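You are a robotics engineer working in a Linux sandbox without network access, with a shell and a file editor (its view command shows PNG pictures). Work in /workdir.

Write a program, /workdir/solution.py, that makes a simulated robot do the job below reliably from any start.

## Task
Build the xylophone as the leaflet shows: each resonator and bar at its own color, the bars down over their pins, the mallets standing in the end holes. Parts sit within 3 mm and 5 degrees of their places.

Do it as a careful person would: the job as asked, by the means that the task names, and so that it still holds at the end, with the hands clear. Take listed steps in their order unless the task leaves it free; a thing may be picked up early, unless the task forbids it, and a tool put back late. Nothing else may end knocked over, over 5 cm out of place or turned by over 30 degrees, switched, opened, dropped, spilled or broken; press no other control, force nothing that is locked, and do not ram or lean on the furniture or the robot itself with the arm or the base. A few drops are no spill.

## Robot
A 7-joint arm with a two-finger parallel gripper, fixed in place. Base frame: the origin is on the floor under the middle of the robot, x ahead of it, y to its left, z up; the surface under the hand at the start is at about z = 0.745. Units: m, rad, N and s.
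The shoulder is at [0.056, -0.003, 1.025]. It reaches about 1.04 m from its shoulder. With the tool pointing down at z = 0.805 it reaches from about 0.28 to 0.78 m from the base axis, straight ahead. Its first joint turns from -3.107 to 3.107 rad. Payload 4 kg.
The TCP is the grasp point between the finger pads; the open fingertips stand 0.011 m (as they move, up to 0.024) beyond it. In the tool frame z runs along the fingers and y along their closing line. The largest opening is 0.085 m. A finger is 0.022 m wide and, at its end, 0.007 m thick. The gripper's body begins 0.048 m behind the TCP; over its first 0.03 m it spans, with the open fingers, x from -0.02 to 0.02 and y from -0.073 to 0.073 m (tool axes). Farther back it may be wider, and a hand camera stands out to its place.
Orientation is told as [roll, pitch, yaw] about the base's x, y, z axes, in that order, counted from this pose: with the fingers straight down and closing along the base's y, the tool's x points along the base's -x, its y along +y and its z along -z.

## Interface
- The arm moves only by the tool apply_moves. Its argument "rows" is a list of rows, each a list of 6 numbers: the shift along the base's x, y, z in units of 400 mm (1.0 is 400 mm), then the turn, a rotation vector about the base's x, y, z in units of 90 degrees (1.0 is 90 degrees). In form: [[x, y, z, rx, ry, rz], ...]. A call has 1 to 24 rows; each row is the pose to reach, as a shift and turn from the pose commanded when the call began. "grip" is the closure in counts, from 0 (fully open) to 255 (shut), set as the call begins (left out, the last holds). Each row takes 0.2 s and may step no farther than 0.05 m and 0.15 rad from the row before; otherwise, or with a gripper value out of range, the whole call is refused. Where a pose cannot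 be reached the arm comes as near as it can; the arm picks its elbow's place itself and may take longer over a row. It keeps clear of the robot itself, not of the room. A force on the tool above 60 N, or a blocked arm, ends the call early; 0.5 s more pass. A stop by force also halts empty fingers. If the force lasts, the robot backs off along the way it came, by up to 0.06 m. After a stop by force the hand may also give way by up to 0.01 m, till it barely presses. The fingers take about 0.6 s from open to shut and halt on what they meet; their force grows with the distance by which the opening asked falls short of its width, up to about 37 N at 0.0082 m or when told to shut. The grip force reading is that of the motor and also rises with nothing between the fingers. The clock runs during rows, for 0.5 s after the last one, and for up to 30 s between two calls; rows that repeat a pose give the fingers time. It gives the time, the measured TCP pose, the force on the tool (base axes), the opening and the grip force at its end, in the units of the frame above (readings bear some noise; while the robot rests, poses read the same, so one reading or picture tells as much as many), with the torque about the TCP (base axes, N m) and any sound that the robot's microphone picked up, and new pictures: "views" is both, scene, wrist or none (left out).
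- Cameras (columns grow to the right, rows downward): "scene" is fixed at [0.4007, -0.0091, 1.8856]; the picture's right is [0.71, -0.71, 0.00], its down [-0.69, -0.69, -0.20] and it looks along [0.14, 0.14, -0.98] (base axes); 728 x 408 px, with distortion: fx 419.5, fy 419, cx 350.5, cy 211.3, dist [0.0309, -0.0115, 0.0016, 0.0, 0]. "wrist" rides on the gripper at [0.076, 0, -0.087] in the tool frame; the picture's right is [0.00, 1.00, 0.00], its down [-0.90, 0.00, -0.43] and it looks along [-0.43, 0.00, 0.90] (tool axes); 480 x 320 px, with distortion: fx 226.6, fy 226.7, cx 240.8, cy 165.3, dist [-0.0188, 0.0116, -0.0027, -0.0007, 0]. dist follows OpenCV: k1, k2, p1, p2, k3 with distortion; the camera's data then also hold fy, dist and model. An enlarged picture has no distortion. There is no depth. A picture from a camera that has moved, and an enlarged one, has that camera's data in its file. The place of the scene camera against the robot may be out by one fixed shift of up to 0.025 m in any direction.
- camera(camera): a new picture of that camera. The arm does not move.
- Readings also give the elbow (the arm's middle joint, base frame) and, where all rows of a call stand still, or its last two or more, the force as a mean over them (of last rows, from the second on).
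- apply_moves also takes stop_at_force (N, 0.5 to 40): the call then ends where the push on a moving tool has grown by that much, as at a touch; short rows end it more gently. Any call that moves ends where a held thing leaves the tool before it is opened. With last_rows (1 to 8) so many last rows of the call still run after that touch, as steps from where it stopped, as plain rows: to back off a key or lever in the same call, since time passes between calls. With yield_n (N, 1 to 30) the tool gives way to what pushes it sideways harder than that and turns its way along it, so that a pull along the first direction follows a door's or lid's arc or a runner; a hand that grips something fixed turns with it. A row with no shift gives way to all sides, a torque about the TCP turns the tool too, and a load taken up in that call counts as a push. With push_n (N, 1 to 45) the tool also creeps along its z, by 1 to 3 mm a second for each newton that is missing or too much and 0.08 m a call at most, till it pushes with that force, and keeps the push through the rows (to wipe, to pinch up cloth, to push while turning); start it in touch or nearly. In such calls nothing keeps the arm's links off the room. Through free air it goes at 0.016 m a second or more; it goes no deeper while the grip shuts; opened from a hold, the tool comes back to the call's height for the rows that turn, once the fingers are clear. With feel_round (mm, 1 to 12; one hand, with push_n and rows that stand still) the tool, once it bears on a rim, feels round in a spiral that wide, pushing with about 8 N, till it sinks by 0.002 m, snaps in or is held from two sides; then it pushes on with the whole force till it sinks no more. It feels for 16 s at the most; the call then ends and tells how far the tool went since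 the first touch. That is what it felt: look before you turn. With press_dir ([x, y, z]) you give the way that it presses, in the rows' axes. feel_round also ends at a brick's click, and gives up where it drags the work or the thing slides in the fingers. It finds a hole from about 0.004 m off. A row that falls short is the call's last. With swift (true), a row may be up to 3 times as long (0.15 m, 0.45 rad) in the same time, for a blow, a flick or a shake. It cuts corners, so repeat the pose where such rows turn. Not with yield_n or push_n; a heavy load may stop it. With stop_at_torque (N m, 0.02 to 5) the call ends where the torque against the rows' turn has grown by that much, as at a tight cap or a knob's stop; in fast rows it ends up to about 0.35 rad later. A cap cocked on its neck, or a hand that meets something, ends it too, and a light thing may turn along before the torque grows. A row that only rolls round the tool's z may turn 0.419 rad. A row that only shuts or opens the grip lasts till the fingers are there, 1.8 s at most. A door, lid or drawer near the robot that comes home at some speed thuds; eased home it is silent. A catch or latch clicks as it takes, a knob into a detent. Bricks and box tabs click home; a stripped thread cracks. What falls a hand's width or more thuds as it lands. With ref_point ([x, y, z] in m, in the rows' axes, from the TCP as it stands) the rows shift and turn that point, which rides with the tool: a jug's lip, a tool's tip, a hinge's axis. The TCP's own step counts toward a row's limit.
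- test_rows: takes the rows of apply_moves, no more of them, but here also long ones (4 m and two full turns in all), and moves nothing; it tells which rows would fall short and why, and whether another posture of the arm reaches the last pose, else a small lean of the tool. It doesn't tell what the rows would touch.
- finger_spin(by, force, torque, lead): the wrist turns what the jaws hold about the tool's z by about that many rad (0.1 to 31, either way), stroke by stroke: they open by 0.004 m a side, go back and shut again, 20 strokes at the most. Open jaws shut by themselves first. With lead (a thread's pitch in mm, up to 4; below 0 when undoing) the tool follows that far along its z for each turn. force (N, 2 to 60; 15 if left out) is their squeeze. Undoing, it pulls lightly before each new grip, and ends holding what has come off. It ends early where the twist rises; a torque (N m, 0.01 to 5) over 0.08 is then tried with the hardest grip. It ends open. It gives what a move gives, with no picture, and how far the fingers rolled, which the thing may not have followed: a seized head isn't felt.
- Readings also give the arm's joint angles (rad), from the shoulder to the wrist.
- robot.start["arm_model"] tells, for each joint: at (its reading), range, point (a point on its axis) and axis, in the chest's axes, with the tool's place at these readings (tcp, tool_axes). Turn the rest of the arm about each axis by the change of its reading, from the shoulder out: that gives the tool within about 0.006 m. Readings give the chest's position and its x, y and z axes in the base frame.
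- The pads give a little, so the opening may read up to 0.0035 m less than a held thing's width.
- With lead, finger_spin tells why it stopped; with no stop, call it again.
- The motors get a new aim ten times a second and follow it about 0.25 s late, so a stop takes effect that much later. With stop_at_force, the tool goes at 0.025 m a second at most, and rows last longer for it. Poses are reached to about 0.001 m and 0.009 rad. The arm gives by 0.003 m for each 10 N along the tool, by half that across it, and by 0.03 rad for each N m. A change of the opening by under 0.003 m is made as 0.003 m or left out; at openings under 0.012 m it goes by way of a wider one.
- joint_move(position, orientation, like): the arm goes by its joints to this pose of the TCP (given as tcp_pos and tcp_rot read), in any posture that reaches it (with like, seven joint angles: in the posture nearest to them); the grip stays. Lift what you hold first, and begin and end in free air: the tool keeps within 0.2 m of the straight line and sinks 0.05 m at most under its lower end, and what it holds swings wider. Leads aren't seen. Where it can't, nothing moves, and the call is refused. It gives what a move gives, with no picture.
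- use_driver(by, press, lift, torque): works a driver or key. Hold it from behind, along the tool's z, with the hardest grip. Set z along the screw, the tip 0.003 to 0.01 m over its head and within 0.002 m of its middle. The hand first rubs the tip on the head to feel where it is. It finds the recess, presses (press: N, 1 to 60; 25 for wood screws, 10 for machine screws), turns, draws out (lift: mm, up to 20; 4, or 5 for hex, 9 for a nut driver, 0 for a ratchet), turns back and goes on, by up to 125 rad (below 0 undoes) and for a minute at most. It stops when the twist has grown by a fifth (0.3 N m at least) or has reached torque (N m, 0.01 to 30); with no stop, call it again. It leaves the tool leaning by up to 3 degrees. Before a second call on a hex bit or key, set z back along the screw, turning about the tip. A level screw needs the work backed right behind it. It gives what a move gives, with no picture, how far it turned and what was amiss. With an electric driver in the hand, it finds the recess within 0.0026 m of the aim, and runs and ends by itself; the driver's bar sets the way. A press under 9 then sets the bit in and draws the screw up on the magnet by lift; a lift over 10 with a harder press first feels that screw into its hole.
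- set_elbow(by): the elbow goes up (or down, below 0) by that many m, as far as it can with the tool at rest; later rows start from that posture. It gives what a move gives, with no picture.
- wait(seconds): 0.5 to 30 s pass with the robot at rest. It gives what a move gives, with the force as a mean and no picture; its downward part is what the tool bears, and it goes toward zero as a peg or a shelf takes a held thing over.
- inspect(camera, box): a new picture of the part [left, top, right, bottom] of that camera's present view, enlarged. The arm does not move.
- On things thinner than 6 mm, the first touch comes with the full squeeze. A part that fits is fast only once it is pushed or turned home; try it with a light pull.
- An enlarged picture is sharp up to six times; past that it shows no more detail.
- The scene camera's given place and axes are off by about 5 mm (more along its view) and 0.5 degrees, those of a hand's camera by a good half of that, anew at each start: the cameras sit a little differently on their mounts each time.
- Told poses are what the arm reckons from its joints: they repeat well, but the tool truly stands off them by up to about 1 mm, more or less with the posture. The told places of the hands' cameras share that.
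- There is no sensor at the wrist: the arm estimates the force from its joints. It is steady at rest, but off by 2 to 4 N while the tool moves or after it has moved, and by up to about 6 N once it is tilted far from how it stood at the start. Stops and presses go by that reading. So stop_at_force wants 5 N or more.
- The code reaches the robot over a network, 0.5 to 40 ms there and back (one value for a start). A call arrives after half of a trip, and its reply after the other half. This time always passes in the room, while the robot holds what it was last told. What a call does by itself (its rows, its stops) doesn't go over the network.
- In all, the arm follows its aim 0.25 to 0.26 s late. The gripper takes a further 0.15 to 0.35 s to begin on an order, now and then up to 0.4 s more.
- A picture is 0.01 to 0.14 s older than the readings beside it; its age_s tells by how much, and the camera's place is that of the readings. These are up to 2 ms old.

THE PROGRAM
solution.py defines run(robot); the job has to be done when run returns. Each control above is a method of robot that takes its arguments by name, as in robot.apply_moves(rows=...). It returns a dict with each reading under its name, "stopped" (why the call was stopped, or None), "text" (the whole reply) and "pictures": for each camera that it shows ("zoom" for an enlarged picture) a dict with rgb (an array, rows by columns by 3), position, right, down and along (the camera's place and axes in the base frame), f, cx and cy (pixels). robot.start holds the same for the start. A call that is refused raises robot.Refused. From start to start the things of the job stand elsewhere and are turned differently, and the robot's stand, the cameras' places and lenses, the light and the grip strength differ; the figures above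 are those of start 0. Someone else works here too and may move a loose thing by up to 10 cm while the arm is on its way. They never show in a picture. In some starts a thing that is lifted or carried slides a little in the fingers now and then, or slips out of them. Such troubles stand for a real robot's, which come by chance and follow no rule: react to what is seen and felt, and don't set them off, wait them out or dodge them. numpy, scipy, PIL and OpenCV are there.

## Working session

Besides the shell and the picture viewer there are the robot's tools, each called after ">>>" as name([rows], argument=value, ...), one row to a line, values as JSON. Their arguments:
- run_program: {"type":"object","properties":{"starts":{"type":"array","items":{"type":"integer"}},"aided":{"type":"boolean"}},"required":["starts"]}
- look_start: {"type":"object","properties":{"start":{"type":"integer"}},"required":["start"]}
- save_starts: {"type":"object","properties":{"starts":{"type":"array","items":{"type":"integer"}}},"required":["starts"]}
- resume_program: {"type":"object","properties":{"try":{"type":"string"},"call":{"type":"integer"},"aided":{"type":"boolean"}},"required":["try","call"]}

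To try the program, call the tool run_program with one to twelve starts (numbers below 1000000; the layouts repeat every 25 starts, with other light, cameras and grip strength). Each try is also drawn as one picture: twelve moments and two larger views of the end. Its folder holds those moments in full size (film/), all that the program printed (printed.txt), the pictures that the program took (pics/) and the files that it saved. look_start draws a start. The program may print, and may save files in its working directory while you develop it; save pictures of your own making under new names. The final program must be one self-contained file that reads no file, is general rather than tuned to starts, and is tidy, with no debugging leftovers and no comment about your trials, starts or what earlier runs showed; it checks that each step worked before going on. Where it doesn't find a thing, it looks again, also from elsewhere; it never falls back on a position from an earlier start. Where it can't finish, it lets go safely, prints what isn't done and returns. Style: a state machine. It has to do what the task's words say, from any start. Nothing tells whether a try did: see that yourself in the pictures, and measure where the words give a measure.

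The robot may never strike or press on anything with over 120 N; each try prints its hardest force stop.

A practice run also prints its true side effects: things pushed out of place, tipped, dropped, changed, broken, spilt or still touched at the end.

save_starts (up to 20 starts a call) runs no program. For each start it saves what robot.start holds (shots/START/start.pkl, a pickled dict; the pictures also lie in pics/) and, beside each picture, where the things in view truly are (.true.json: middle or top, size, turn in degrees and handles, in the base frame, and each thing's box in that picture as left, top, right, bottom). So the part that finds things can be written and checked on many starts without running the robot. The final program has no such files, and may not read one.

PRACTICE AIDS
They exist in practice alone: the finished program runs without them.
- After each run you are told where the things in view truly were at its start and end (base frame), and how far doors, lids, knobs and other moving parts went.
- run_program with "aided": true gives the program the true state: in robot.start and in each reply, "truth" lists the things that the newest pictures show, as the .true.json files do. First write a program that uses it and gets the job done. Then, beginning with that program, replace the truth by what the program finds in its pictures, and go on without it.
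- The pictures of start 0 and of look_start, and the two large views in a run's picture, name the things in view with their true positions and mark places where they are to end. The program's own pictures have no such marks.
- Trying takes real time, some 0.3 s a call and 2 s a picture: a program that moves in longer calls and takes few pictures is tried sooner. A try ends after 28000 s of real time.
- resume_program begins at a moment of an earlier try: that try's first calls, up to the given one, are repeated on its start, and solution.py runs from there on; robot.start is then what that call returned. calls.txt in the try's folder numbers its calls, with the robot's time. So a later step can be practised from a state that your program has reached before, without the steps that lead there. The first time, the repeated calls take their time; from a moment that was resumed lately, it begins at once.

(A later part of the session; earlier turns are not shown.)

```bash
cd /workdir/dev && cat src/70_build.py; cat q.py s.py p.py v.py lib.py
```

```text
# ================================================================ the job
class State(Enum):
    FIND_FRAME = auto()
    CALIBRATE = auto()
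    SURVEY = auto()
    SEARCH = auto()
    CHOOSE = auto()
    LOCATE = auto()
    PICK = auto()
    MOUNT = auto()
    SET_DOWN = auto()
    CHECK = auto()
    RECOVER = auto()
    REVIEW = auto()
    PARK = auto()
    END = auto()


# Where the survey looks, in the frame's axes, and the hand's heading from the frame's back.
SURVEY_STOPS = ((-0.33, -0.07, 90), (-0.30, -0.16, 0), (-0.32, 0.08, 0), (-0.10, 0.20, 0), (0, -0.14, 0),
                (0.30, -0.16, 0), (0.33, 0.06, 0), (0.30, 0.16, -90), (0.36, -0.07, -90))


class Builder:
    """The state machine; each state's method does its work and names the next state."""
    PATIENCE, ENDURANCE = 8, 30

    def __init__(self, robot):
        self.arm, self.scene = Arm(robot), Scene()
        self.part = self.transfer = None
        self.held = None
        self.surveys = self.setbacks = 0
        self.reviewed = True

    def run(self):
        state = State.FIND_FRAME
        state = resumed(self) or state  #D
        while state is not State.END:
            snapshot(self, state)  #D
            log("%.0f #%d" % (self.arm.reading["time_s"], Counted.calls), state.name, self.part and self.part.name)  #D
            try:
                state = getattr(self, state.name.lower())()
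            except (Setback, self.arm.robot.Refused) as setback:
                log("SETBACK", self.part and self.part.name, setback)  #D
                self.setbacks += 1
                state = State.END if state is State.PARK else State.RECOVER
            if self.setbacks > self.ENDURANCE and not self.held and state is not State.END:
                state = State.PARK

    # ------------------------------------------------------------ moving and measuring
    def travel(self, target, gap=None, settle=2):
        """Goes to a pose, over whatever stands in the way."""
        points, margins = hand_points(round(max(self.arm.gap, gap or 0) / MM))
        if self.held:
            load = np.concatenate([box.surface(0.012) for box in self.part.solids(self.held)])
            points, margins = np.vstack([points, load]), np.r_[margins, np.zeros(len(load))]
        obstacles = self.scene.obstacles(self.part if self.held else None)
        self.arm.run(plan_path(self.arm.aim, target, points, margins, obstacles), gap, settle)

    def go_to_see(self, point, heading, distance, lean=0.0, sides=(0.0,), gap=None):
        """Goes to the first vantage on a point that leaves the hand clear of everything."""
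        points, margins = hand_points(round(max(self.arm.gap, gap or 0) / MM))
        obstacles = self.scene.obstacles()
        for farther, aside in product(np.arange(0, 0.2, 0.04), sides):
            tool = self.arm.vantage(point, heading, distance + farther, lean, aside)
            if clearance(tool @ points, obstacles, margins) > 0.025:
                break
        self.travel(tool, gap)

    def measure(self, views, starts, sigma, axes=None):
        part = self.part
        found = best_fit(views, part.edges, starts, sigma, 3 * MM, self.scene.screens(part), axes, enough=0.85)
        RECS.append((part.name, "held" if self.held else "rest", len(PICS), len(views), starts[0], found.pose, found.support))  #D
        return found

    def follow_frame(self, view):
        """Measures the frame in a view, so that what is held can be set against it."""
        found = self.scene.fit_frame(view, around(self.scene.frame, 4 * MM), leeway(2, 0.7, 0.1, 0.5))
        log("  frame", found.support, found.count, self.scene.frame.inv @ found.pose)  #D
        if found.support < 0.5:
            raise Setback("the frame is not where it was")
        self.scene.set_frame(found.pose)

    def follow_held(self, view):
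        """Measures how the part sits in the fingers."""
        expected = view.tool @ self.held
        pads = view.tool @ Pose(tip_depth(self.arm.gap) * EZ)
        slides = sorted(product((0, -4, 4, -8, 8, -13, 13), (0, 4, 8), (0, -3, 3, -7, 7, -12, 12)),
                        key=np.linalg.norm)
        starts = [pads @ Pose((x * MM, 0, z * MM), turn(EY, pitch * DEG)) @ pads.inv @ expected
                  for x, z, pitch in slides]
        if isinstance(self.part, Mallet):
            starts[:1] = self.part.leanings(expected, 0 * EZ)
        sigma = np.r_[3 * MM, 1 * MM, 1.5 * MM, 2 * DEG, 3 * DEG, 1.5 * DEG]
        found = self.measure([view], starts, sigma, view.tool.R)
        log("  held", found.support, found.count, (view.tool.R.T @ (found.pose.t - expected.t)) / MM, view.tool.R.T @ rotvec(found.pose.R @ expected.R.T) / DEG)  #D
        if found.support < 0.4:
            raise Setback("the part is not in the fingers as it was")
        self.held, self.part.pose = view.tool.inv @ found.pose, found.pose

    def follow_neighbours(self, view):
        """Measures the loose parts around the part in work, as far as the view shows them."""
        for other in self.scene.loose:
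            if other is not self.part and not other.lost and clearance(
                    other.corners(), self.part.solids(), enough=0.06) < 0.06:
                self.scene.confirm([view], other)

    def holding(self):
        return abs(self.arm.gap - self.transfer.grip.width) < 0.0055

    def let_go(self):
        """Opens the fingers and draws them up off the part."""
        self.arm.grip(self.transfer.grip.release)
        self.held = None
        self.arm.run(chain(self.arm.aim, (backed_off(self.arm.aim, 0.02), 0.01),
                           (within_reach(backed_off(self.arm.aim, HOVER)), 0.03)))

    # ------------------------------------------------------------ finding things
    def find_frame(self):
        arm, scene = self.arm, self.scene
        score, hint = search_frame(arm.look_from_above(), np.array([0.35, 0, 0]), 0.8, scene.bars)
        hints = [hint.t] * (score > 0.35)
        if scene.frame:
            hints.insert(0, scene.frame.t)
        else:
            arm.unfold(bearing(hint.t - SHOULDER) if hints else 0.0)
        for spot in hints + [SHOULDER * EX + 0.52 * level(angle * DEG) + DECK_Z * EZ for angle in (0, -45, 45)]:
            for _ in range(2):
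                arm.move(within_reach(arm.aim.shifted(EZ * max(1.05 - arm.aim.t[2], 0))),
                         arm.vantage(spot, bearing(spot - SHOULDER), 0.34, 10 * DEG))
                view = arm.look()
                score, guess = search_frame(view, spot, 0.45, scene.bars)
                scene.set_frame(guess)
                found = scene.fit_frame(view, around(guess, 4 * MM), leeway(5, 5, 0, 2), Slat)
                log("  seek", score, found.support, found.count, found.pose)  #D
                if found.support > 0.6 and found.count > 80:
                    scene.set_frame(found.pose)
                    return State.CALIBRATE if arm.mount is arm.told_mount else State.SURVEY
                if score < 0.35:
                    break
                spot = guess.t
        return State.PARK

    def calibrate(self):
        """Finds how the camera truly sits on the hand, from five views of the frame."""
        arm, frame = self.arm, self.scene.frame
        deck = Box(frame, np.array([*DECK_HALF, 0])).corners()
        tools, sightings = [], []
        for along, twist, lean in ((-0.1, 0, 17), (0, 80, 0), (0, 0, 0), (0, -80, 0), (0.1, 0, 17)):
            R = down(frame.yaw + (90 + twist) * DEG, frame.R[:, 0] * lean * DEG)
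            arm.move(within_reach(Pose(frame @ (along * EX) - 0.15 * R[:, 2], R)), settle=4)
            view = arm.look(deck)
            found = self.scene.fit_frame(view, around(frame, 5 * MM, 10 * MM, 15 * MM), leeway(5, 4, 0, 2))
            found = self.scene.fit_frame(view, [found.pose], leeway(5, 5, 2, 2))
            if found.support < 0.6:
                raise Setback("the frame is not where it was")
            tools.append(view.tool)
            sightings.append(view.camera.inv @ found.pose)
        mount, frame, worst = calibrate(arm.told_mount, tools, sightings, frame)
        log("  calibrated", worst / MM, (arm.told_mount.inv @ mount).t / MM, frame)  #D
        if worst > 2 * MM:
            raise Setback("the views of the frame disagree")
        arm.mount, self.scene.frame = mount, frame
        return State.SURVEY

    def survey(self):
        """Looks over the whole table, from other places each time."""
        arm, frame = self.arm, self.scene.frame
        shift = 0.07 * level(2.4 * self.surveys) * (self.surveys > 0)
        self.surveys += 1
        arm.move(within_reach(arm.aim.shifted(EZ * max(1.07 - arm.aim.t[2], 0))), gap=0.085, settle=0)
        views = []
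        for along, across, twist in SURVEY_STOPS:
            point = frame @ (np.array([along, across, -DECK_HEIGHT]) + shift)
            arm.move(arm.vantage(point, frame.yaw + (90 + twist) * DEG, 0.45, (25 if across > 0.18 else 8) * DEG))
            views.append(arm.look_ahead())
        self.scene.take_in(views)
        if any(part.lost for part in self.scene.parts) and self.surveys < 2:
            return State.SURVEY
        return State.CHOOSE

    def search(self):
        """Looks from three sides around the place where a lost part was last."""
        scene = self.scene
        part = next((part for part in scene.parts if part.lost and part.pose), None)
        if part:
            spot, views = np.r_[part.pose.t[:2], TABLE_Z + 0.04], []
            for twist, aside in ((-50, 14), (0, 0), (50, -14)):
                self.go_to_see(spot, bearing(spot - SHOULDER) + twist * DEG, 0.40, sides=(aside * DEG,), gap=0.085)
                views.append(self.arm.look_ahead())
            scene.revise(Survey(views, Pose(spot), (0.3, 0.3), [scene.frame_box()]))
        return State.SURVEY if any(part.lost for part in scene.parts) else State.CHOOSE

    def choose(self):
        """Picks the next part in the leaflet's order."""
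        step = next((step for step in self.scene.steps if not all(part.seat for part in step)), [])
        if not (self.reviewed or any(part.seat for part in step)):
            return State.REVIEW
        self.part = min((part for part in step if not part.seat), key=lambda part: part.setbacks // 3, default=None)
        if not self.part or self.part.setbacks >= self.PATIENCE:
            return State.PARK
        if self.part.lost:
            self.part.setbacks += 2
            return State.SURVEY
        return State.LOCATE

    def locate(self):
        """Looks at the part from near by, plans its transfer and hovers over it."""
        arm, scene, part = self.arm, self.scene, self.part
        transfer = plan_transfer(scene, part)
        middle = part.pose @ (part.tip / 2)
        heading = (heading_and_lean(part.pose @ transfer.spin @ transfer.grip.pose)[0] if transfer
                   else bearing(middle - SHOULDER))
        inward = np.sign(np.cross(level(heading), middle - SHOULDER)[2])
        self.go_to_see(middle, heading, part.sight, sides=(inward * 20 * DEG, -inward * 20 * DEG),
                       gap=max(transfer.grip.opening, 0.05) if transfer else 0.085)
        aside = arm.look(np.vstack([box.grown(0.012).corners() for box in part.solids()]))
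        starts = [start for pose in around(part.pose, 4 * MM) for start in part.variants(pose)]
        found = self.measure([aside], starts, part.leeway(part.pose))
        log("  aside", found.support, found.count, part.pose.inv @ found.pose)  #D
        if found.support < 0.45 or part.likeness([aside], found.pose) < 0.1:
            part.false_places.append(part.pose.t)
            raise Setback("the part is not where it was")
        sight, sunk = found.pose.t - aside.camera.t, part.pose.t[2] - found.pose.t[2]
        part.pose = part.settled(found.pose.shifted(sight / sight[2] * np.clip(sunk, -3 * MM, 3 * MM)), [aside])
        self.follow_neighbours(aside)
        if part.sits_at_place(scene.frame.inv @ part.pose):
            part.seat = scene.frame.inv @ part.pose
            return State.CHOOSE
        for _ in range(3):
            transfer = self.transfer = plan_transfer(scene, part)
            if not transfer:
                raise Setback("there is no way to grip the part")
            hover = backed_off(part.pose @ transfer.spin @ transfer.grip.pose, HOVER)
            log("  plan", transfer.cost, transfer.grip.pose, "seat" if transfer.seat else transfer.goal, "tool", hover, heading_and_lean(hover)[0] / DEG)  #D
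            self.travel(hover, transfer.grip.opening, settle=3)
            above = arm.look(np.vstack([box.grown(0.006).corners() for box in part.solids()]))
            found = self.measure([aside, above], part.variants(part.pose), part.leeway(part.pose))
            latest = self.measure([above], [part.grounded(part.settled(found.pose, []))], leeway(1.5, 0.3, 0.3, 0.5))
            log("  above", found.support, latest.support, latest.count, part.pose.inv @ latest.pose, latest.pose)  #D
            if latest.support < 0.45:
                raise Setback("the part is not where it was")
            before, part.pose = part.pose, part.settled(latest.pose, [aside, above])
            if np.linalg.norm(rotvec(before.R.T @ part.pose.R)) < 5 * DEG:
                break
        return State.PICK

    # ------------------------------------------------------------ handling
    def pick(self):
        arm, part, grip = self.arm, self.part, self.transfer.grip
        part.pose = part.pose @ self.transfer.spin
        tool = part.pose @ grip.pose
        part.failed_grips.append(tool)
        arm.creep((backed_off(tool, HOVER - 0.01), 0.005), (tool, 0.005))
        short = np.linalg.norm(arm.tool.t - tool.t)
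        if short > 2.5 * MM:
            raise Setback("the fingers met something on their way down")
        arm.grip(grip.width - 0.009)
        log("  gripped", arm.gap / MM, arm.reading["grip_force"], (arm.tool.t - tool.t) / MM, arm.reading["contact_force"])  #D
        if not self.holding():
            raise Setback("the fingers did not close on the part")
        part.failed_grips.pop()
        self.held = arm.tool.inv @ part.pose
        self.held.t[1] -= (self.held @ grip.pose.t)[1]
        lifted = within_reach(arm.aim.shifted(HOVER * EZ))
        arm.run(chain(arm.aim, (arm.aim.shifted(0.01 * EZ), 0.005), (lifted, 0.015)), settle=0)
        return State.MOUNT if self.transfer.seat else State.SET_DOWN

    def correction(self, goal):
        """The turn that the held part needs to lie like its goal."""
        part = self.part
        return goal.R @ part.pose.R.T if len(part.spins) < 3 else swing(part.pose.R[:, 2], goal.R[:, 2])

    def aligned(self, goal, lift, R=np.eye(3)):
        """The aim that turns the held part by R and brings its tip over that of its goal."""
        part, aim = self.part, self.arm.aim
        return Pose(goal @ part.tip + lift * EZ + R @ (aim.t - part.pose @ part.tip), R @ aim.R)

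    def line_up(self, goal, lift):
        """Corrects the aim until the readings put the held part squarely over its goal.

        The arm ignores very small steps, so each correction comes by way of a detour.
        """
        arm, part = self.arm, self.part
        for attempt in range(6):
            part.pose = arm.tool @ self.held
            miss = goal @ part.tip + lift * EZ - part.pose @ part.tip
            twist = rotvec(self.correction(goal))
            log("    line", goal.R.T @ miss / MM, (goal.R.T @ twist / DEG * 10))  #D
            slack = 1 + attempt / 5
            square = np.all(np.abs(twist) < slack * np.array([0.5 * DEG, 0.5 * DEG, part.squareness]))
            if square and np.hypot(*miss[:2]) < slack * 0.5 * MM and abs(miss[2]) < 1.5 * MM:
                return
            target = self.aligned(goal, lift, turn(twist * (not square)))
            detour = Pose(target.t + 0.004 * EZ, turn(EZ, 2 * DEG * (not square)) @ target.R)
            arm.run([*between(arm.aim, detour, 0.012, 0.05), target])

    def sight_seat(self):
        """Measures the frame and the held part in one picture; gives the part's goal."""
        arm, scene, part, seat = self.arm, self.scene, self.part, self.transfer.seat
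        deck = Box(scene.frame @ Pose(seat.t * EX), np.array([0.075, 0.05, 0])).corners()
        view = arm.look(np.vstack([deck, part.corners(arm.tool @ self.held)]))
        part.pose = view.tool @ self.held
        self.follow_frame(view)
        self.follow_held(view)
        return scene.frame @ seat

    def lower(self, goal):
        """Lowers the lined-up part under a force limit; True where it went all the way."""
        arm, part = self.arm, self.part
        part.pose = arm.tool @ self.held
        lift = (part.pose @ part.tip - goal @ part.tip)[2]
        aside = part.lodge * level(arm.aim.yaw)
        inside, near, home = (arm.aim.shifted((height - lift) * EZ + shift)
                              for height, shift in ((part.entry - 0.005, 0), (0.003, aside), (-0.0007, aside)))
        arm.creep((inside, 0.0015), (near, 0.005), (home, 0.0015))
        part.pose = arm.tool @ self.held
        log("  lowered", goal.R.T @ (part.pose @ part.tip - goal @ part.tip) / MM, goal.R.T @ rotvec(self.correction(goal)) / DEG * 10, arm.reading["contact_force"], arm.gap / MM)  #D
        return (part.pose @ part.tip - goal @ part.tip)[2] < 3 * MM

    def mount(self):
        """Carries the part over its seat, lines it up by sight and lowers it."""
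        arm, part = self.arm, self.part
        goal, lift = self.scene.frame @ self.transfer.seat, part.entry + 0.004
        self.travel(goal.shifted((part.entry + HOVER / 2) * EZ) @ self.held.inv, settle=3)
        for attempt in range(5):
            goal = self.sight_seat()
            arm.run(chain(arm.aim, (self.aligned(goal, lift, self.correction(goal)), 0.012), twist=0.05), settle=3)
            goal = self.sight_seat().shifted(1 * MM * level(2.1 * attempt) * (attempt > 1))
            self.line_up(goal, lift)
            if self.lower(goal):
                self.let_go()
                part.pose = goal
                return State.CHECK
            arm.creep((arm.aim.shifted((goal @ part.tip - part.pose @ part.tip + (lift + 0.006) * EZ) * EZ), 0.004), force=12.0)
        raise Setback("the part did not go home")

    def set_down(self):
        """Sets the part on the table, to take it anew."""
        arm, part, goal = self.arm, self.part, self.transfer.goal
        self.travel(goal.shifted(HOVER / 2 * EZ) @ self.held.inv, settle=3)
        self.follow_held(arm.look(part.corners(arm.tool @ self.held)))
        arm.creep((self.aligned(goal, 0.012, self.correction(goal)), 0.005))
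        arm.creep((arm.aim.shifted(-0.016 * EZ), 0.0015), force=5.0)
        part.pose = part.settled(arm.tool @ self.held, [])
        log("  set down", goal.inv @ part.pose, arm.reading["contact_force"])  #D
        self.let_go()
        part.setbacks += 1
        return State.LOCATE

    def check(self):
        """Sees that the part sits at its place."""
        arm, scene, part, seat = self.arm, self.scene, self.part, self.transfer.seat
        deck = Box(scene.frame @ Pose(seat.t * EX), np.array([0.075, 0.05, 0])).corners()
        view = arm.look(np.vstack([deck, part.corners()]))
        self.follow_frame(view)
        goal = scene.frame @ seat
        found = self.measure([view], part.seatings(goal), leeway(1.5, 2, 1, 1))
        log("  check", found.support, found.count, goal.inv @ found.pose)  #D
        part.pose = found.pose
        if found.support < 0.4 or not part.sits_at_place(scene.frame.inv @ found.pose):
            raise Setback("the part does not sit at its place")
        part.seat, self.reviewed = scene.frame.inv @ found.pose, False
        return State.CHOOSE

    def recover(self):
        """Gets the hand free, with the part set down where it is still held."""
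        arm, part = self.arm, self.part
        arm.look()  #D
        arm.look_from_above()  #D
        if self.held and self.holding() and self.setbacks <= self.ENDURANCE + 1:
            self.rise()
            goal = plan_shelving(self.scene, part, self.transfer.grip)
            if goal and self.transfer.seat:
                self.transfer = Transfer(self.transfer.grip, Pose(), goal, None, 0.0)
                return State.SET_DOWN
        self.free_hand()
        if part and not part.seat:
            part.lost = True
            part.setbacks += 1
        return State.FIND_FRAME if arm.mount is arm.told_mount else State.REVIEW

    def rise(self):
        """Draws the hand up, giving up where it meets something."""
        self.arm.creep((within_reach(backed_off(self.arm.aim, HOVER)), 0.005), force=15.0)

    def free_hand(self):
        """Lets go of what is held once it rests on something, and draws the hand up."""
        arm = self.arm
        if self.held:
            self.part.pose = arm.tool @ self.held
            if self.holding():
                arm.creep((arm.aim.shifted((TABLE_Z - self.part.corners()[:, 2].min() - 0.01) * EZ), 0.004))
                self.part.pose = arm.tool @ self.held
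            self.held = None
        if self.transfer and arm.gap < self.transfer.grip.opening - 2 * MM:
            arm.grip(self.transfer.grip.opening)
        self.rise()

    def review(self):
        """Sees that the frame is where it was and that the mounted parts sit at their places."""
        arm, scene = self.arm, self.scene
        views = []
        for side in (-1, 1):
            half = Box(scene.frame @ Pose(side * 0.09 * EX), np.array([0.11, 0.09, 0.02]))
            self.go_to_see(half.pose.t, scene.frame.yaw + 90 * DEG, 0.30, 5 * DEG, gap=0.085)
            views.append(arm.look(half.corners()))
            found = scene.fit_frame(views[-1], around(scene.frame, 4 * MM), leeway(2, 0.7, 0.1, 0.5))
            log("  frame", found.support, found.count, scene.frame.inv @ found.pose)  #D
            if found.support < 0.5:
                self.setbacks += 1
                return State.FIND_FRAME
            scene.set_frame(found.pose)
        for part in scene.mounted:
            if isinstance(part, (Bar, Mallet)) or not scene.bars:
                scene.confirm(views, part)
        self.reviewed = True
        return State.SEARCH if any(part.lost for part in scene.parts) else State.CHOOSE

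    def park(self):
        """Leaves the hand empty and clear of everything."""
        arm = self.arm
        self.free_hand()
        arm.move(within_reach(arm.aim.shifted(EZ * max(1.1 - arm.aim.t[2], 0))))
        ahead = bearing(arm.aim.t - SHOULDER)
        arm.move(Pose(SHOULDER * EX + 0.32 * level(ahead) + 1.12 * EZ, down(ahead)))
        return State.END


def run(robot):
    global LOGF  #D
    LOGF = open("log.txt", "w")  #D
    robot = Counted(robot)  #D
    builder = Builder(robot)
    try:  #D
        builder.run()  #DD
    finally:  #D
        plain = lambda x: (x.t, x.R) if isinstance(x, Pose) else x  #D
        pickle.dump(dict(pics=[tuple(map(plain, p)) for p in PICS], recs=[tuple(map(plain, p)) for p in RECS], snaps=SNAPS), open("dev.pkl", "wb"))  #D
    undone = [part.name for part in builder.scene.loose]
    print("Not mounted: " + ", ".join(undone) if undone else "The xylophone is built.")
# only what is unusual
import sys,glob,re
for r in sys.argv[1:]:
  for d in sorted(glob.glob(f'/workdir/runs/{r}*')):
    L=open(d+'/log.txt').read().split('\n'); print('==',d[14:],open(d+'/printed.txt').read().strip()[-200:]); st=''; nsurv=0; low={}; inS=False
    for l in L:
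        w=l.split()
        if not w: continue
        if len(w)>2 and w[1][0]=='#':
            st=' '.join(w[1:2]+[w[2][:4]]+[x[:4] for x in w[3:]]); inS=w[2]=='SURVEY' and nsurv==0; nsurv+=w[2]=='SURVEY'
            if w[2] in('SURVEY','SEARCH','FIND_FRAME','SET_DOWN') and not inS and w[1]!='#0' or w[2]=='PARK': print('  ',w[0]+'s',st)
        elif w[0]=='search':
            m=re.search(r'([\d.]+) (\d+) ([\d.]+) <',l)
            if not inS or not m or float(m.group(3))<.55: print('    ',l.strip()[:100])
        elif w[0] in('SETBACK','doubt','path'): print('  ',st,'|',l.strip()[:100])
        elif w[0]=='stop': print('  ',st,'| stop',l[8:75],l[l.find('['):][:60])
        elif w[0] in('aside','above','frame','held','check'):
            v=float(w[2] if w[0]=='above' else w[1])
            if v<low.get(w[0],(9,))[0]: low[w[0]]=(v,st)
            if w[0]=='held' and max(abs(float(x)) for x in re.findall(r'-?[\d.]+',' '.join(w[3:])))>2.5: print('  ',st,'|',l.strip())
            if w[0]=='check':
                x=[float(t) for t in re.findall(r'-?[\d.]+',' '.join(w[3:]))]
                if 'mall' in st: low['m'+st[:4]]=(x[4],'%.0fmm'%((x[0]**2+x[1]**2)**.5))
                elif max(map(abs,x[:3]))>1.6 or x[4]>1.5: print('  ',st,'|',l.strip())
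    print('   low:',' '.join(f'{k} {v[0]} ({v[1].split()[0]})' for k,v in low.items()))
# one line a part
import sys,glob,re
for r in sys.argv[1:]:
    d=glob.glob(f'/workdir/runs/{r}*')[0]; print('==',d[14:]); cur=''
    for l in open(d+'/log.txt'):
        w=l.split()
        if not w: continue
        if len(w)>2 and w[2]=='LOCATE': print(cur); cur=' '.join([w[1],w[3][:4],w[-1][:3]])
        elif w[0] in('aside','above'): cur+=' '+w[1][1:]
        elif w[0]=='plan': cur+=' p'+w[1][:-1]+('' if 'seat' in l else 'T')
        elif w[0]=='gripped': cur+=' g'+w[1][:-1]
        elif w[0]=='frame': cur+=' f'+w[1][1:]
        elif w[0]=='held': cur+=' h'+w[1][1:]+(re.sub(' ','',''.join(w[3:])) if max(abs(float(x)) for x in re.findall(r'-?[\d.]+',' '.join(w[3:])))>1.2 else '')
        elif w[0]=='line': cur+='|'
        elif w[0]=='lowered': cur+=' L'+''.join(w[1:4])
        elif w[0]=='check': cur+=' c'+w[1][1:]+' '+' '.join(w[3:])
        elif w[0] in('SETBACK','calibrated','seek','path','doubt') or len(w)>2 and w[2] in('SURVEY','PARK','SEARCH','FIND_FRAME','SET_DOWN'): cur+='\n   '+l.strip()[:110]
        elif w[0]=='stop': cur+=' STOP'
    print(cur)
from lib import *
R=Run(sys.argv[1]); idx=[int(i)%len(R.pics) for i in sys.argv[2:]] or range(len(R.pics))
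ims=[cv2.putText(cv2.resize(R.view(i).rgb,(480,320)),str(i),(5,18),0,.6,(255,255,255),2) for i in idx]
show(tile(ims,min(len(ims),2 if len(ims)==4 else 3)))
from lib import *
R=Run(sys.argv[1]); ims=[]
for k in map(int,sys.argv[2:]):
    p,V,a,b,sup=R.rec(k); im=showfit(V[-1],p,b); cv2.putText(im,'%d %s %.2f'%(k,p.name,sup),(5,18),0,.6,(255,255,255),2); ims.append(im)
im=tile(ims,min(len(ims),2 if len(ims)<5 else 3))
show(im if im.shape[1]<1600 else cv2.resize(im,None,fx=.72,fy=.72,interpolation=cv2.INTER_AREA))
import pickle,glob,sys,time,os
import numpy as np,cv2
SRC=sorted(glob.glob('/workdir/dev/src/[0-9]*.py'))
for _f in SRC: exec(compile(open(_f).read(),_f,'exec'))
np.set_printoptions(precision=2,suppress=True,linewidth=150)
def mkview(v):
    return View(v,Pose(*v['cam']),Pose(*v['tool']),v.get('gap',.085))
def survey(s,run='010'):
    d=pickle.load(open(f'/workdir/runs/{run if s else "009"}_start{s}/survey.pkl','rb'))
    return [mkview(v) for v in d['views']],Pose(*d['F']),d['truth']
SETS=[0,2,3,7,12,13,17,18,20,1,6,16,21]
def show(im,f='a'): cv2.imwrite(f'/workdir/pics/{f}.png',np.ascontiguousarray(im[:,:,::-1]))
def tile(ims,n):
    ims=list(ims)
    while len(ims)%n: ims.append(ims[0]*0)
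    return np.vstack([np.hstack(ims[i:i+n]) for i in range(0,len(ims),n)])
def overlay(view,pts,k=2,col=(0,255,0),im=None):
    if im is None: im=cv2.resize(view.rgb,None,fx=k,fy=k,interpolation=cv2.INTER_CUBIC)
    for p in view.project(np.atleast_2d(pts)):
        if np.all(np.abs(p)<3000): cv2.circle(im,tuple(np.round(((p+.5)*k-.5)*16).astype(int)),14,col,-1,cv2.LINE_AA,4)
    return im
import json
def rundir(r): return glob.glob(f'/workdir/runs/{r}*')[0] if '_' not in r else f'/workdir/runs/{r}'
class Run:
    def __init__(s,r):
        s.dir=rundir(r); d=pickle.load(open(s.dir+'/dev.pkl','rb')); s.pics,s.recs=d['pics'],d['recs']
        s.files=sorted(glob.glob(s.dir+'/pics/*_zoom.png'),key=lambda f:int(os.path.basename(f).split('_')[0]))[-len(s.pics):]
    def view(s,i):
        f=s.files[i]; P=json.load(open(f[:-4]+'.json')); P['rgb']=cv2.imread(f)[:,:,::-1].copy()
        cam,tool,gap=s.pics[i]
        return View(P,Pose(*cam),Pose(*tool) if tool else None,gap)
    def rec(s,k):
        name,tag,n,nv,a,b,sup=s.recs[k]
        return partnamed(name),[s.view(i) for i in range(n-nv,n)],Pose(*a),Pose(*b),sup
def partnamed(name): return [p for p in Scene().parts if p.name==name][0]
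def showfit(view,part,pose,k=1.5):
    e=part.edges(pose.inv@view.camera.t).placed(pose); e=e[view.sees(e.points)]
    im=cv2.resize(view.rgb,None,fx=k,fy=k,interpolation=cv2.INTER_CUBIC)
    if len(e.points):
        w=max(1e-3/view.pixel_size(pose.t),2); at,n,st=find_edges(view,e,w); miss=((view.project(e.points)-at)*n).sum(1)
        good=(st>.5)&(np.abs(miss)<w/2)
        if good.any(): overlay(view,e.points[good],k,(0,255,0),im)
        if (~good).any(): overlay(view,e.points[~good],k,(0,200,255),im)
    return im
def resid(view,part,pose):
    """mean outward offset (mm) of each run of edge points"""
    E=part.edges(pose.inv@view.camera.t); e=E.placed(pose); ok=view.sees(e.points); e=e[ok];E=E[ok]
    ps=view.pixel_size(pose.t); w=max(1.5e-3/ps,2); at,n,st=find_edges(view,e,w)
    out=((at-view.project(e.points))*n).sum(1)*(view.camera.inv@e.points)[:,2]/view.f*1e3
    return E,out,st
def tri(*obs):
    A=np.zeros((3,3));b=np.zeros(3)
    for v,p in obs:
        d=unit(v.camera.R@np.r_[(np.array(p)-v.centre)/v.f,1]); M=np.eye(3)-np.outer(d,d); A+=M; b+=M@v.camera.t
    return np.linalg.solve(A,b)
def snap(r,call=None):
    S=pickle.load(open(rundir(r)+'/dev.pkl','rb'))['snaps']; d=S[call or max(k for k in S if k!='start')]
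    s=Scene(); thaw_scene(s,d); return s
def ortho(view,pose,half,step=.1e-3):
    g=grid_on(pose,half,step)[::-1]; return view.read(view.project(g),view.rgb)
```

>>> run_program(starts=[100,102,103,106,107,112])

```text
start 100: the program ran to its end; ended at 659 s after 377 calls; force stops 0; side effects: none; picture: runs/031_start100/film.png
truly, at the start (base frame, m): xylophone frame middle [0.61, 0.06, 0.793], turned -83.0 degrees; red resonator middle [0.536, -0.263, 0.795], turned -90.0 degrees; red xylophone bar middle [0.537, 0.398, 0.761], turned -1.0 degrees; orange resonator middle [0.478, -0.207, 0.791], turned -90.0 degrees; orange xylophone bar middle [0.663, 0.389, 0.761], turned -1.0 degrees; yellow resonator middle [0.594, -0.263, 0.787], turned -90.0 degrees; yellow xylophone bar middle [0.411, 0.392, 0.761], turned -1.0 degrees; green resonator middle [0.42, -0.207, 0.785], turned -90.0 degrees; green xylophone bar middle [0.621, 0.397, 0.761], turned -1.0 degrees; teal resonator middle [0.478, -0.263, 0.781], turned -90.0 degrees; teal xylophone bar middle [0.495, 0.391, 0.761], turned -1.0 degrees; blue resonator middle [0.594, -0.207, 0.778], turned -90.0 degrees; blue xylophone bar middle [0.733, 0.448, 0.759], turned -172.0 degrees; purple resonator middle [0.42, -0.263, 0.776], turned -90.0 degrees; purple xylophone bar middle [0.579, 0.39, 0.761], turned -1.0 degrees; pink resonator middle [0.536, -0.207, 0.774], turned -90.0 degrees
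truly, at the end (base frame, m): xylophone frame middle [0.61, 0.06, 0.793], turned -83.0 degrees; red xylophone bar middle [0.594, 0.198, 0.853], turned -83.0 degrees; orange resonator middle [0.598, 0.16, 0.805], turned 6.0 degrees; orange xylophone bar middle [0.663, 0.389, 0.761], turned -1.0 degrees; yellow xylophone bar middle [0.602, 0.121, 0.853], turned -83.0 degrees; green xylophone bar middle [0.608, 0.079, 0.853], turned -82.0 degrees; teal resonator middle [0.613, 0.04, 0.815], turned -101.0 degrees; teal xylophone bar middle [0.494, 0.391, 0.761], turned -1.0 degrees; blue resonator middle [0.618, 0.0, 0.818], turned -85.0 degrees; blue xylophone bar middle [0.733, 0.448, 0.759], turned -172.0 degrees; purple resonator middle [0.623, -0.041, 0.82], turned -99.0 degrees; purple xylophone bar middle [0.579, 0.39, 0.761], turned -1.0 degrees; pink resonator middle [0.628, -0.08, 0.821], turned -114.0 degrees; pink xylophone bar middle [0.454, 0.399, 0.761], turned 0.0 degrees; pin rail middle [0.568, 0.055, 0.848], turned 97.0 degrees; xylophone mallet middle [0.677, -0.207, 0.851], turned -90.0 degrees
Not mounted: orange bar, teal bar, blue bar, purple bar, pink bar, mallet, mallet

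start 102: the program ran to its end; ended at 822 s after 475 calls; force stops 0; side effects: none; picture: runs/031_start102/film.png
truly, at the start (base frame, m): xylophone frame middle [0.601, 0.0, 0.793], turned -86.0 degrees; red resonator middle [0.536, -0.313, 0.795], turned -90.0 degrees; red xylophone bar middle [0.539, 0.347, 0.761], turned -3.0 degrees; orange resonator middle [0.478, -0.257, 0.791], turned -90.0 degrees; orange xylophone bar middle [0.664, 0.332, 0.761], turned -3.0 degrees; yellow resonator middle [0.594, -0.313, 0.787], turned -90.0 degrees; yellow xylophone bar middle [0.412, 0.345, 0.761], turned -3.0 degrees; green resonator middle [0.42, -0.257, 0.785], turned -90.0 degrees; green xylophone bar middle [0.622, 0.342, 0.761], turned -3.0 degrees; teal resonator middle [0.478, -0.313, 0.781], turned -90.0 degrees; teal xylophone bar middle [0.496, 0.341, 0.761], turned -3.0 degrees; blue resonator middle [0.594, -0.257, 0.778], turned -90.0 degrees; blue xylophone bar middle [0.737, 0.248, 0.757], turned 171.0 degrees; purple resonator middle [0.42, -0.313, 0.776], turned -90.0 degrees; purple xylophone bar middle [0.58, 0.337, 0.761], turned -3.0 degrees; pink resonator middle [0.536, -0.257, 0.774], turned -90.0 degrees
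truly, at the end (base frame, m): xylophone frame middle [0.601, 0.0, 0.793], turned -86.0 degrees; red resonator middle [0.592, 0.14, 0.801], turned -42.0 degrees; red xylophone bar middle [0.59, 0.141, 0.853], turned -87.0 degrees; orange resonator middle [0.594, 0.101, 0.805], turned 3.0 degrees; orange xylophone bar middle [0.593, 0.099, 0.853], turned -86.0 degrees; yellow resonator middle [0.598, 0.061, 0.809], turned 5.0 degrees; yellow xylophone bar middle [0.597, 0.06, 0.853], turned -86.0 degrees; green resonator middle [0.601, 0.021, 0.811], turned -106.0 degrees; green xylophone bar middle [0.6, 0.02, 0.853], turned -87.0 degrees; teal resonator middle [0.602, -0.02, 0.815], turned -11.0 degrees; teal xylophone bar middle [0.602, -0.02, 0.853], turned -86.0 degrees; blue resonator middle [0.606, -0.061, 0.818], turned 19.0 degrees; blue xylophone bar middle [0.605, -0.061, 0.853], turned -86.0 degrees; purple resonator middle [0.609, -0.101, 0.82], turned -100.0 degrees; purple xylophone bar middle [0.581, 0.336, 0.761], turned -3.0 degrees; pink resonator middle [0.612, -0.141, 0.821], turned -116.0 degrees
Not mounted: purple bar, mallet, mallet

start 103: the program ran to its end; ended at 670 s after 381 calls; force stops 0; side effects: none; picture: runs/031_start103/film.png
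truly, at the start (base frame, m): xylophone frame middle [0.575, 0.0, 0.793], turned -90.0 degrees; red resonator middle [0.486, -0.313, 0.795], turned -90.0 degrees; red xylophone bar middle [0.489, 0.331, 0.761], turned 1.0 degrees; orange resonator middle [0.465, -0.199, 0.781], turned -37.0 degrees; orange xylophone bar middle [0.615, 0.326, 0.761], turned 1.0 degrees; yellow resonator middle [0.586, -0.317, 0.787], turned -95.0 degrees; yellow xylophone bar middle [0.339, 0.247, 0.76], turned -14.0 degrees; green resonator middle [0.37, -0.257, 0.785], turned -90.0 degrees; green xylophone bar middle [0.573, 0.333, 0.761], turned 1.0 degrees; teal resonator middle [0.428, -0.313, 0.781], turned -90.0 degrees; teal xylophone bar middle [0.447, 0.323, 0.761], turned 1.0 degrees; blue resonator middle [0.544, -0.257, 0.778], turned -90.0 degrees; blue xylophone bar middle [0.677, 0.267, 0.761], turned 3.0 degrees; purple resonator middle [0.37, -0.313, 0.776], turned -90.0 degrees; purple xylophone bar middle [0.531, 0.324, 0.761], turned 1.0 degrees; pink resonator middle [0.486, -0.257, 0.774], turned -90.0 degrees
truly, at the end (base frame, m): xylophone frame middle [0.575, 0.0, 0.793], turned -90.0 degrees; red resonator middle [0.575, 0.14, 0.801], turned -46.0 degrees; red xylophone bar middle [0.575, 0.139, 0.853], turned -90.0 degrees; orange resonator middle [0.576, 0.101, 0.805], turned 55.0 degrees; orange xylophone bar middle [0.615, 0.326, 0.761], turned 1.0 degrees; yellow resonator middle [0.576, 0.061, 0.809], turned 130.0 degrees; yellow xylophone bar middle [0.575, 0.06, 0.853], turned -90.0 degrees; green resonator middle [0.576, 0.021, 0.811], turned 0.0 degrees; green xylophone bar middle [0.576, 0.02, 0.853], turned -90.0 degrees; teal resonator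 middle [0.575, -0.02, 0.815], turned -89.0 degrees; teal xylophone bar middle [0.447, 0.323, 0.761], turned 1.0 degrees; blue resonator middle [0.576, -0.061, 0.818], turned 16.0 degrees; blue xylophone bar middle [0.677, 0.267, 0.761], turned 3.0 degrees; purple resonator middle [0.576, -0.101, 0.82], turned -105.0 degrees; purple xylophone bar middle [0.532, 0.324, 0.761], turned 1.0 degrees; pink resonator middle [0.575, -0.141, 0.821], turned -151.0 degrees
Not mounted: orange bar, teal bar, blue bar, purple bar, pink bar, mallet, mallet

start 106: the program ran to its end; ended at 682 s after 482 calls; force stops 0; side effects: none; picture: runs/031_start106/film.png
truly, at the start (base frame, m): xylophone frame middle [0.606, 0.041, 0.793], turned -93.0 degrees; red resonator middle [0.488, -0.283, 0.795], turned -91.0 degrees; red xylophone bar middle [0.49, 0.382, 0.761], turned -4.0 degrees; orange resonator middle [0.458, -0.15, 0.781], turned -67.0 degrees; orange xylophone bar middle [0.615, 0.365, 0.761], turned -4.0 degrees; yellow resonator middle [0.546, -0.284, 0.787], turned -91.0 degrees; yellow xylophone bar middle [0.364, 0.384, 0.761], turned -4.0 degrees; green resonator middle [0.369, -0.151, 0.759], turned -165.0 degrees; green xylophone bar middle [0.574, 0.376, 0.761], turned -4.0 degrees; teal resonator middle [0.43, -0.282, 0.781], turned -91.0 degrees; teal xylophone bar middle [0.448, 0.377, 0.761], turned -4.0 degrees; blue resonator middle [0.547, -0.228, 0.778], turned -91.0 degrees; blue xylophone bar middle [0.658, 0.37, 0.761], turned -4.0 degrees; purple resonator middle [0.372, -0.281, 0.776], turned -91.0 degrees; purple xylophone bar middle [0.531, 0.371, 0.761], turned -4.0 degrees; pink resonator middle [0.489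, -0.227, 0.774], turned -91.0 degrees
truly, at the end (base frame, m): xylophone frame middle [0.606, 0.041, 0.793], turned -93.0 degrees; red resonator middle [0.615, 0.181, 0.801], turned -50.0 degrees; red xylophone bar middle [0.49, 0.382, 0.761], turned -4.0 degrees; orange resonator middle [0.612, 0.141, 0.805], turned 5.0 degrees; orange xylophone bar middle [0.615, 0.365, 0.761], turned -4.0 degrees; yellow resonator middle [0.546, -0.284, 0.787], turned -91.0 degrees; yellow xylophone bar middle [0.364, 0.384, 0.761], turned -4.0 degrees; green resonator middle [0.608, 0.061, 0.811], turned -65.0 degrees; green xylophone bar middle [0.574, 0.376, 0.761], turned -4.0 degrees; teal resonator middle [0.43, -0.282, 0.781], turned -91.0 degrees; teal xylophone bar middle [0.448, 0.377, 0.761], turned -4.0 degrees; blue resonator middle [0.547, -0.228, 0.778], turned -91.0 degrees; blue xylophone bar middle [0.658, 0.37, 0.761], turned -4.0 degrees; purple resonator middle [0.372, -0.281, 0.776], turned -91.0 degrees; purple xylophone bar middle [0.531, 0.371, 0.761], turned -4.0 degrees; pink resonator middle [0.489, -0.227, 0.774], turned -91.0 degrees
Not mounted: yellow resonator, teal resonator, blue resonator, purple resonator, pink resonator, pin rail, pin rail, red bar, orange bar, yellow bar, green bar, teal bar, blue bar, purple bar, pink bar, mallet, mallet

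start 107: the program ran to its end; ended at 564 s after 313 calls; force stops 0; side effects: none; picture: runs/031_start107/film.png
truly, at the start (base frame, m): xylophone frame middle [0.604, -0.002, 0.793], turned -82.0 degrees; red resonator middle [0.536, -0.313, 0.795], turned -90.0 degrees; red xylophone bar middle [0.527, 0.343, 0.761], turned -4.0 degrees; orange resonator middle [0.472, -0.206, 0.781], turned -16.0 degrees; orange xylophone bar middle [0.653, 0.327, 0.761], turned -4.0 degrees; yellow resonator middle [0.637, -0.311, 0.787], turned 2.0 degrees; yellow xylophone bar middle [0.401, 0.343, 0.761], turned -4.0 degrees; green resonator middle [0.42, -0.257, 0.785], turned -90.0 degrees; green xylophone bar middle [0.611, 0.338, 0.761], turned -4.0 degrees; teal resonator middle [0.478, -0.313, 0.781], turned -90.0 degrees; teal xylophone bar middle [0.485, 0.338, 0.761], turned -4.0 degrees; blue resonator middle [0.594, -0.257, 0.778], turned -90.0 degrees; blue xylophone bar middle [0.695, 0.333, 0.761], turned -4.0 degrees; purple resonator middle [0.42, -0.313, 0.776], turned -90.0 degrees; purple xylophone bar middle [0.569, 0.333, 0.761], turned -4.0 degrees; pink resonator middle [0.536, -0.257, 0.774], turned -90.0 degrees
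truly, at the end (base frame, m): xylophone frame middle [0.604, -0.002, 0.793], turned -82.0 degrees; red resonator middle [0.585, 0.136, 0.801], turned -52.0 degrees; red xylophone bar middle [0.527, 0.343, 0.761], turned -4.0 degrees; orange resonator middle [0.591, 0.098, 0.805], turned 81.0 degrees; orange xylophone bar middle [0.653, 0.327, 0.761], turned -4.0 degrees; yellow resonator middle [0.596, 0.058, 0.809], turned -140.0 degrees; yellow xylophone bar middle [0.401, 0.343, 0.761], turned -4.0 degrees; green resonator middle [0.602, 0.017, 0.811], turned -98.0 degrees; green xylophone bar middle [0.611, 0.338, 0.761], turned -4.0 degrees; teal resonator middle [0.608, -0.022, 0.815], turned -101.0 degrees; teal xylophone bar middle [0.485, 0.338, 0.761], turned -4.0 degrees; blue resonator middle [0.613, -0.062, 0.818], turned 172.0 degrees; blue xylophone bar middle [0.695, 0.333, 0.761], turned -4.0 degrees; purple resonator middle [0.42, -0.313, 0.776], turned -90.0 degrees; purple xylophone bar middle [0.569, 0.333, 0.761], turned -4.0 degrees; pink resonator middle [0.536, -0.257, 0.774], turned -90.0 degrees
Not mounted: purple resonator, pink resonator, pin rail, pin rail, red bar, orange bar, yellow bar, green bar, teal bar, blue bar, purple bar, pink bar, mallet, mallet

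start 112: the program ran to its end; ended at 750 s after 424 calls; force stops 0; side effects: none; picture: runs/031_start112/film.png
truly, at the start (base frame, m): xylophone frame middle [0.367, -0.435, 0.793], turned -135.0 degrees; red resonator middle [0.087, -0.607, 0.795], turned -134.0 degrees; red xylophone bar middle [0.555, -0.124, 0.761], turned -44.0 degrees; orange resonator middle [0.124, -0.46, 0.759], turned 140.0 degrees; orange xylophone bar middle [0.64, -0.217, 0.761], turned -44.0 degrees; yellow resonator middle [0.129, -0.647, 0.787], turned -134.0 degrees; yellow xylophone bar middle [0.459, -0.043, 0.761], turned -44.0 degrees; green resonator middle [0.044, -0.486, 0.785], turned -134.0 degrees; green xylophone bar middle [0.616, -0.183, 0.761], turned -44.0 degrees; teal resonator middle [0.046, -0.566, 0.781], turned -134.0 degrees; teal xylophone bar middle [0.519, -0.101, 0.761], turned -44.0 degrees; blue resonator middle [0.168, -0.607, 0.778], turned -134.0 degrees; blue xylophone bar middle [0.676, -0.241, 0.761], turned -44.0 degrees; purple resonator middle [0.005, -0.526, 0.776], turned -134.0 degrees; purple xylophone bar middle [0.58, -0.159, 0.761], turned -44.0 degrees; pink resonator middle [0.127, -0.567, 0.774], turned -134.0 degrees
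truly, at the end (base frame, m): xylophone frame middle [0.367, -0.435, 0.793], turned -135.0 degrees; red resonator middle [0.467, -0.337, 0.801], turned -88.0 degrees; red xylophone bar middle [0.467, -0.335, 0.853], turned -135.0 degrees; orange resonator middle [0.439, -0.364, 0.805], turned -179.0 degrees; orange xylophone bar middle [0.438, -0.364, 0.853], turned -135.0 degrees; yellow resonator middle [0.411, -0.393, 0.809], turned -32.0 degrees; yellow xylophone bar middle [0.41, -0.392, 0.853], turned -135.0 degrees; green resonator middle [0.382, -0.422, 0.811], turned -132.0 degrees; green xylophone bar middle [0.382, -0.421, 0.853], turned -135.0 degrees; teal resonator middle [0.354, -0.45, 0.815], turned -147.0 degrees; teal xylophone bar middle [0.354, -0.447, 0.853], turned -135.0 degrees; blue resonator middle [0.325, -0.479, 0.818], turned -68.0 degrees; blue xylophone bar middle [0.326, -0.478, 0.853], turned -135.0 degrees; purple resonator middle [0.297, -0.507, 0.82], turned -148.0 degrees; purple xylophone bar middle [0.298, -0.504, 0.853], turned -135.0 degrees; pink resonator middle [0.268, -0.536, 0.821], turned -147.0 degrees
The xylophone is built.
```

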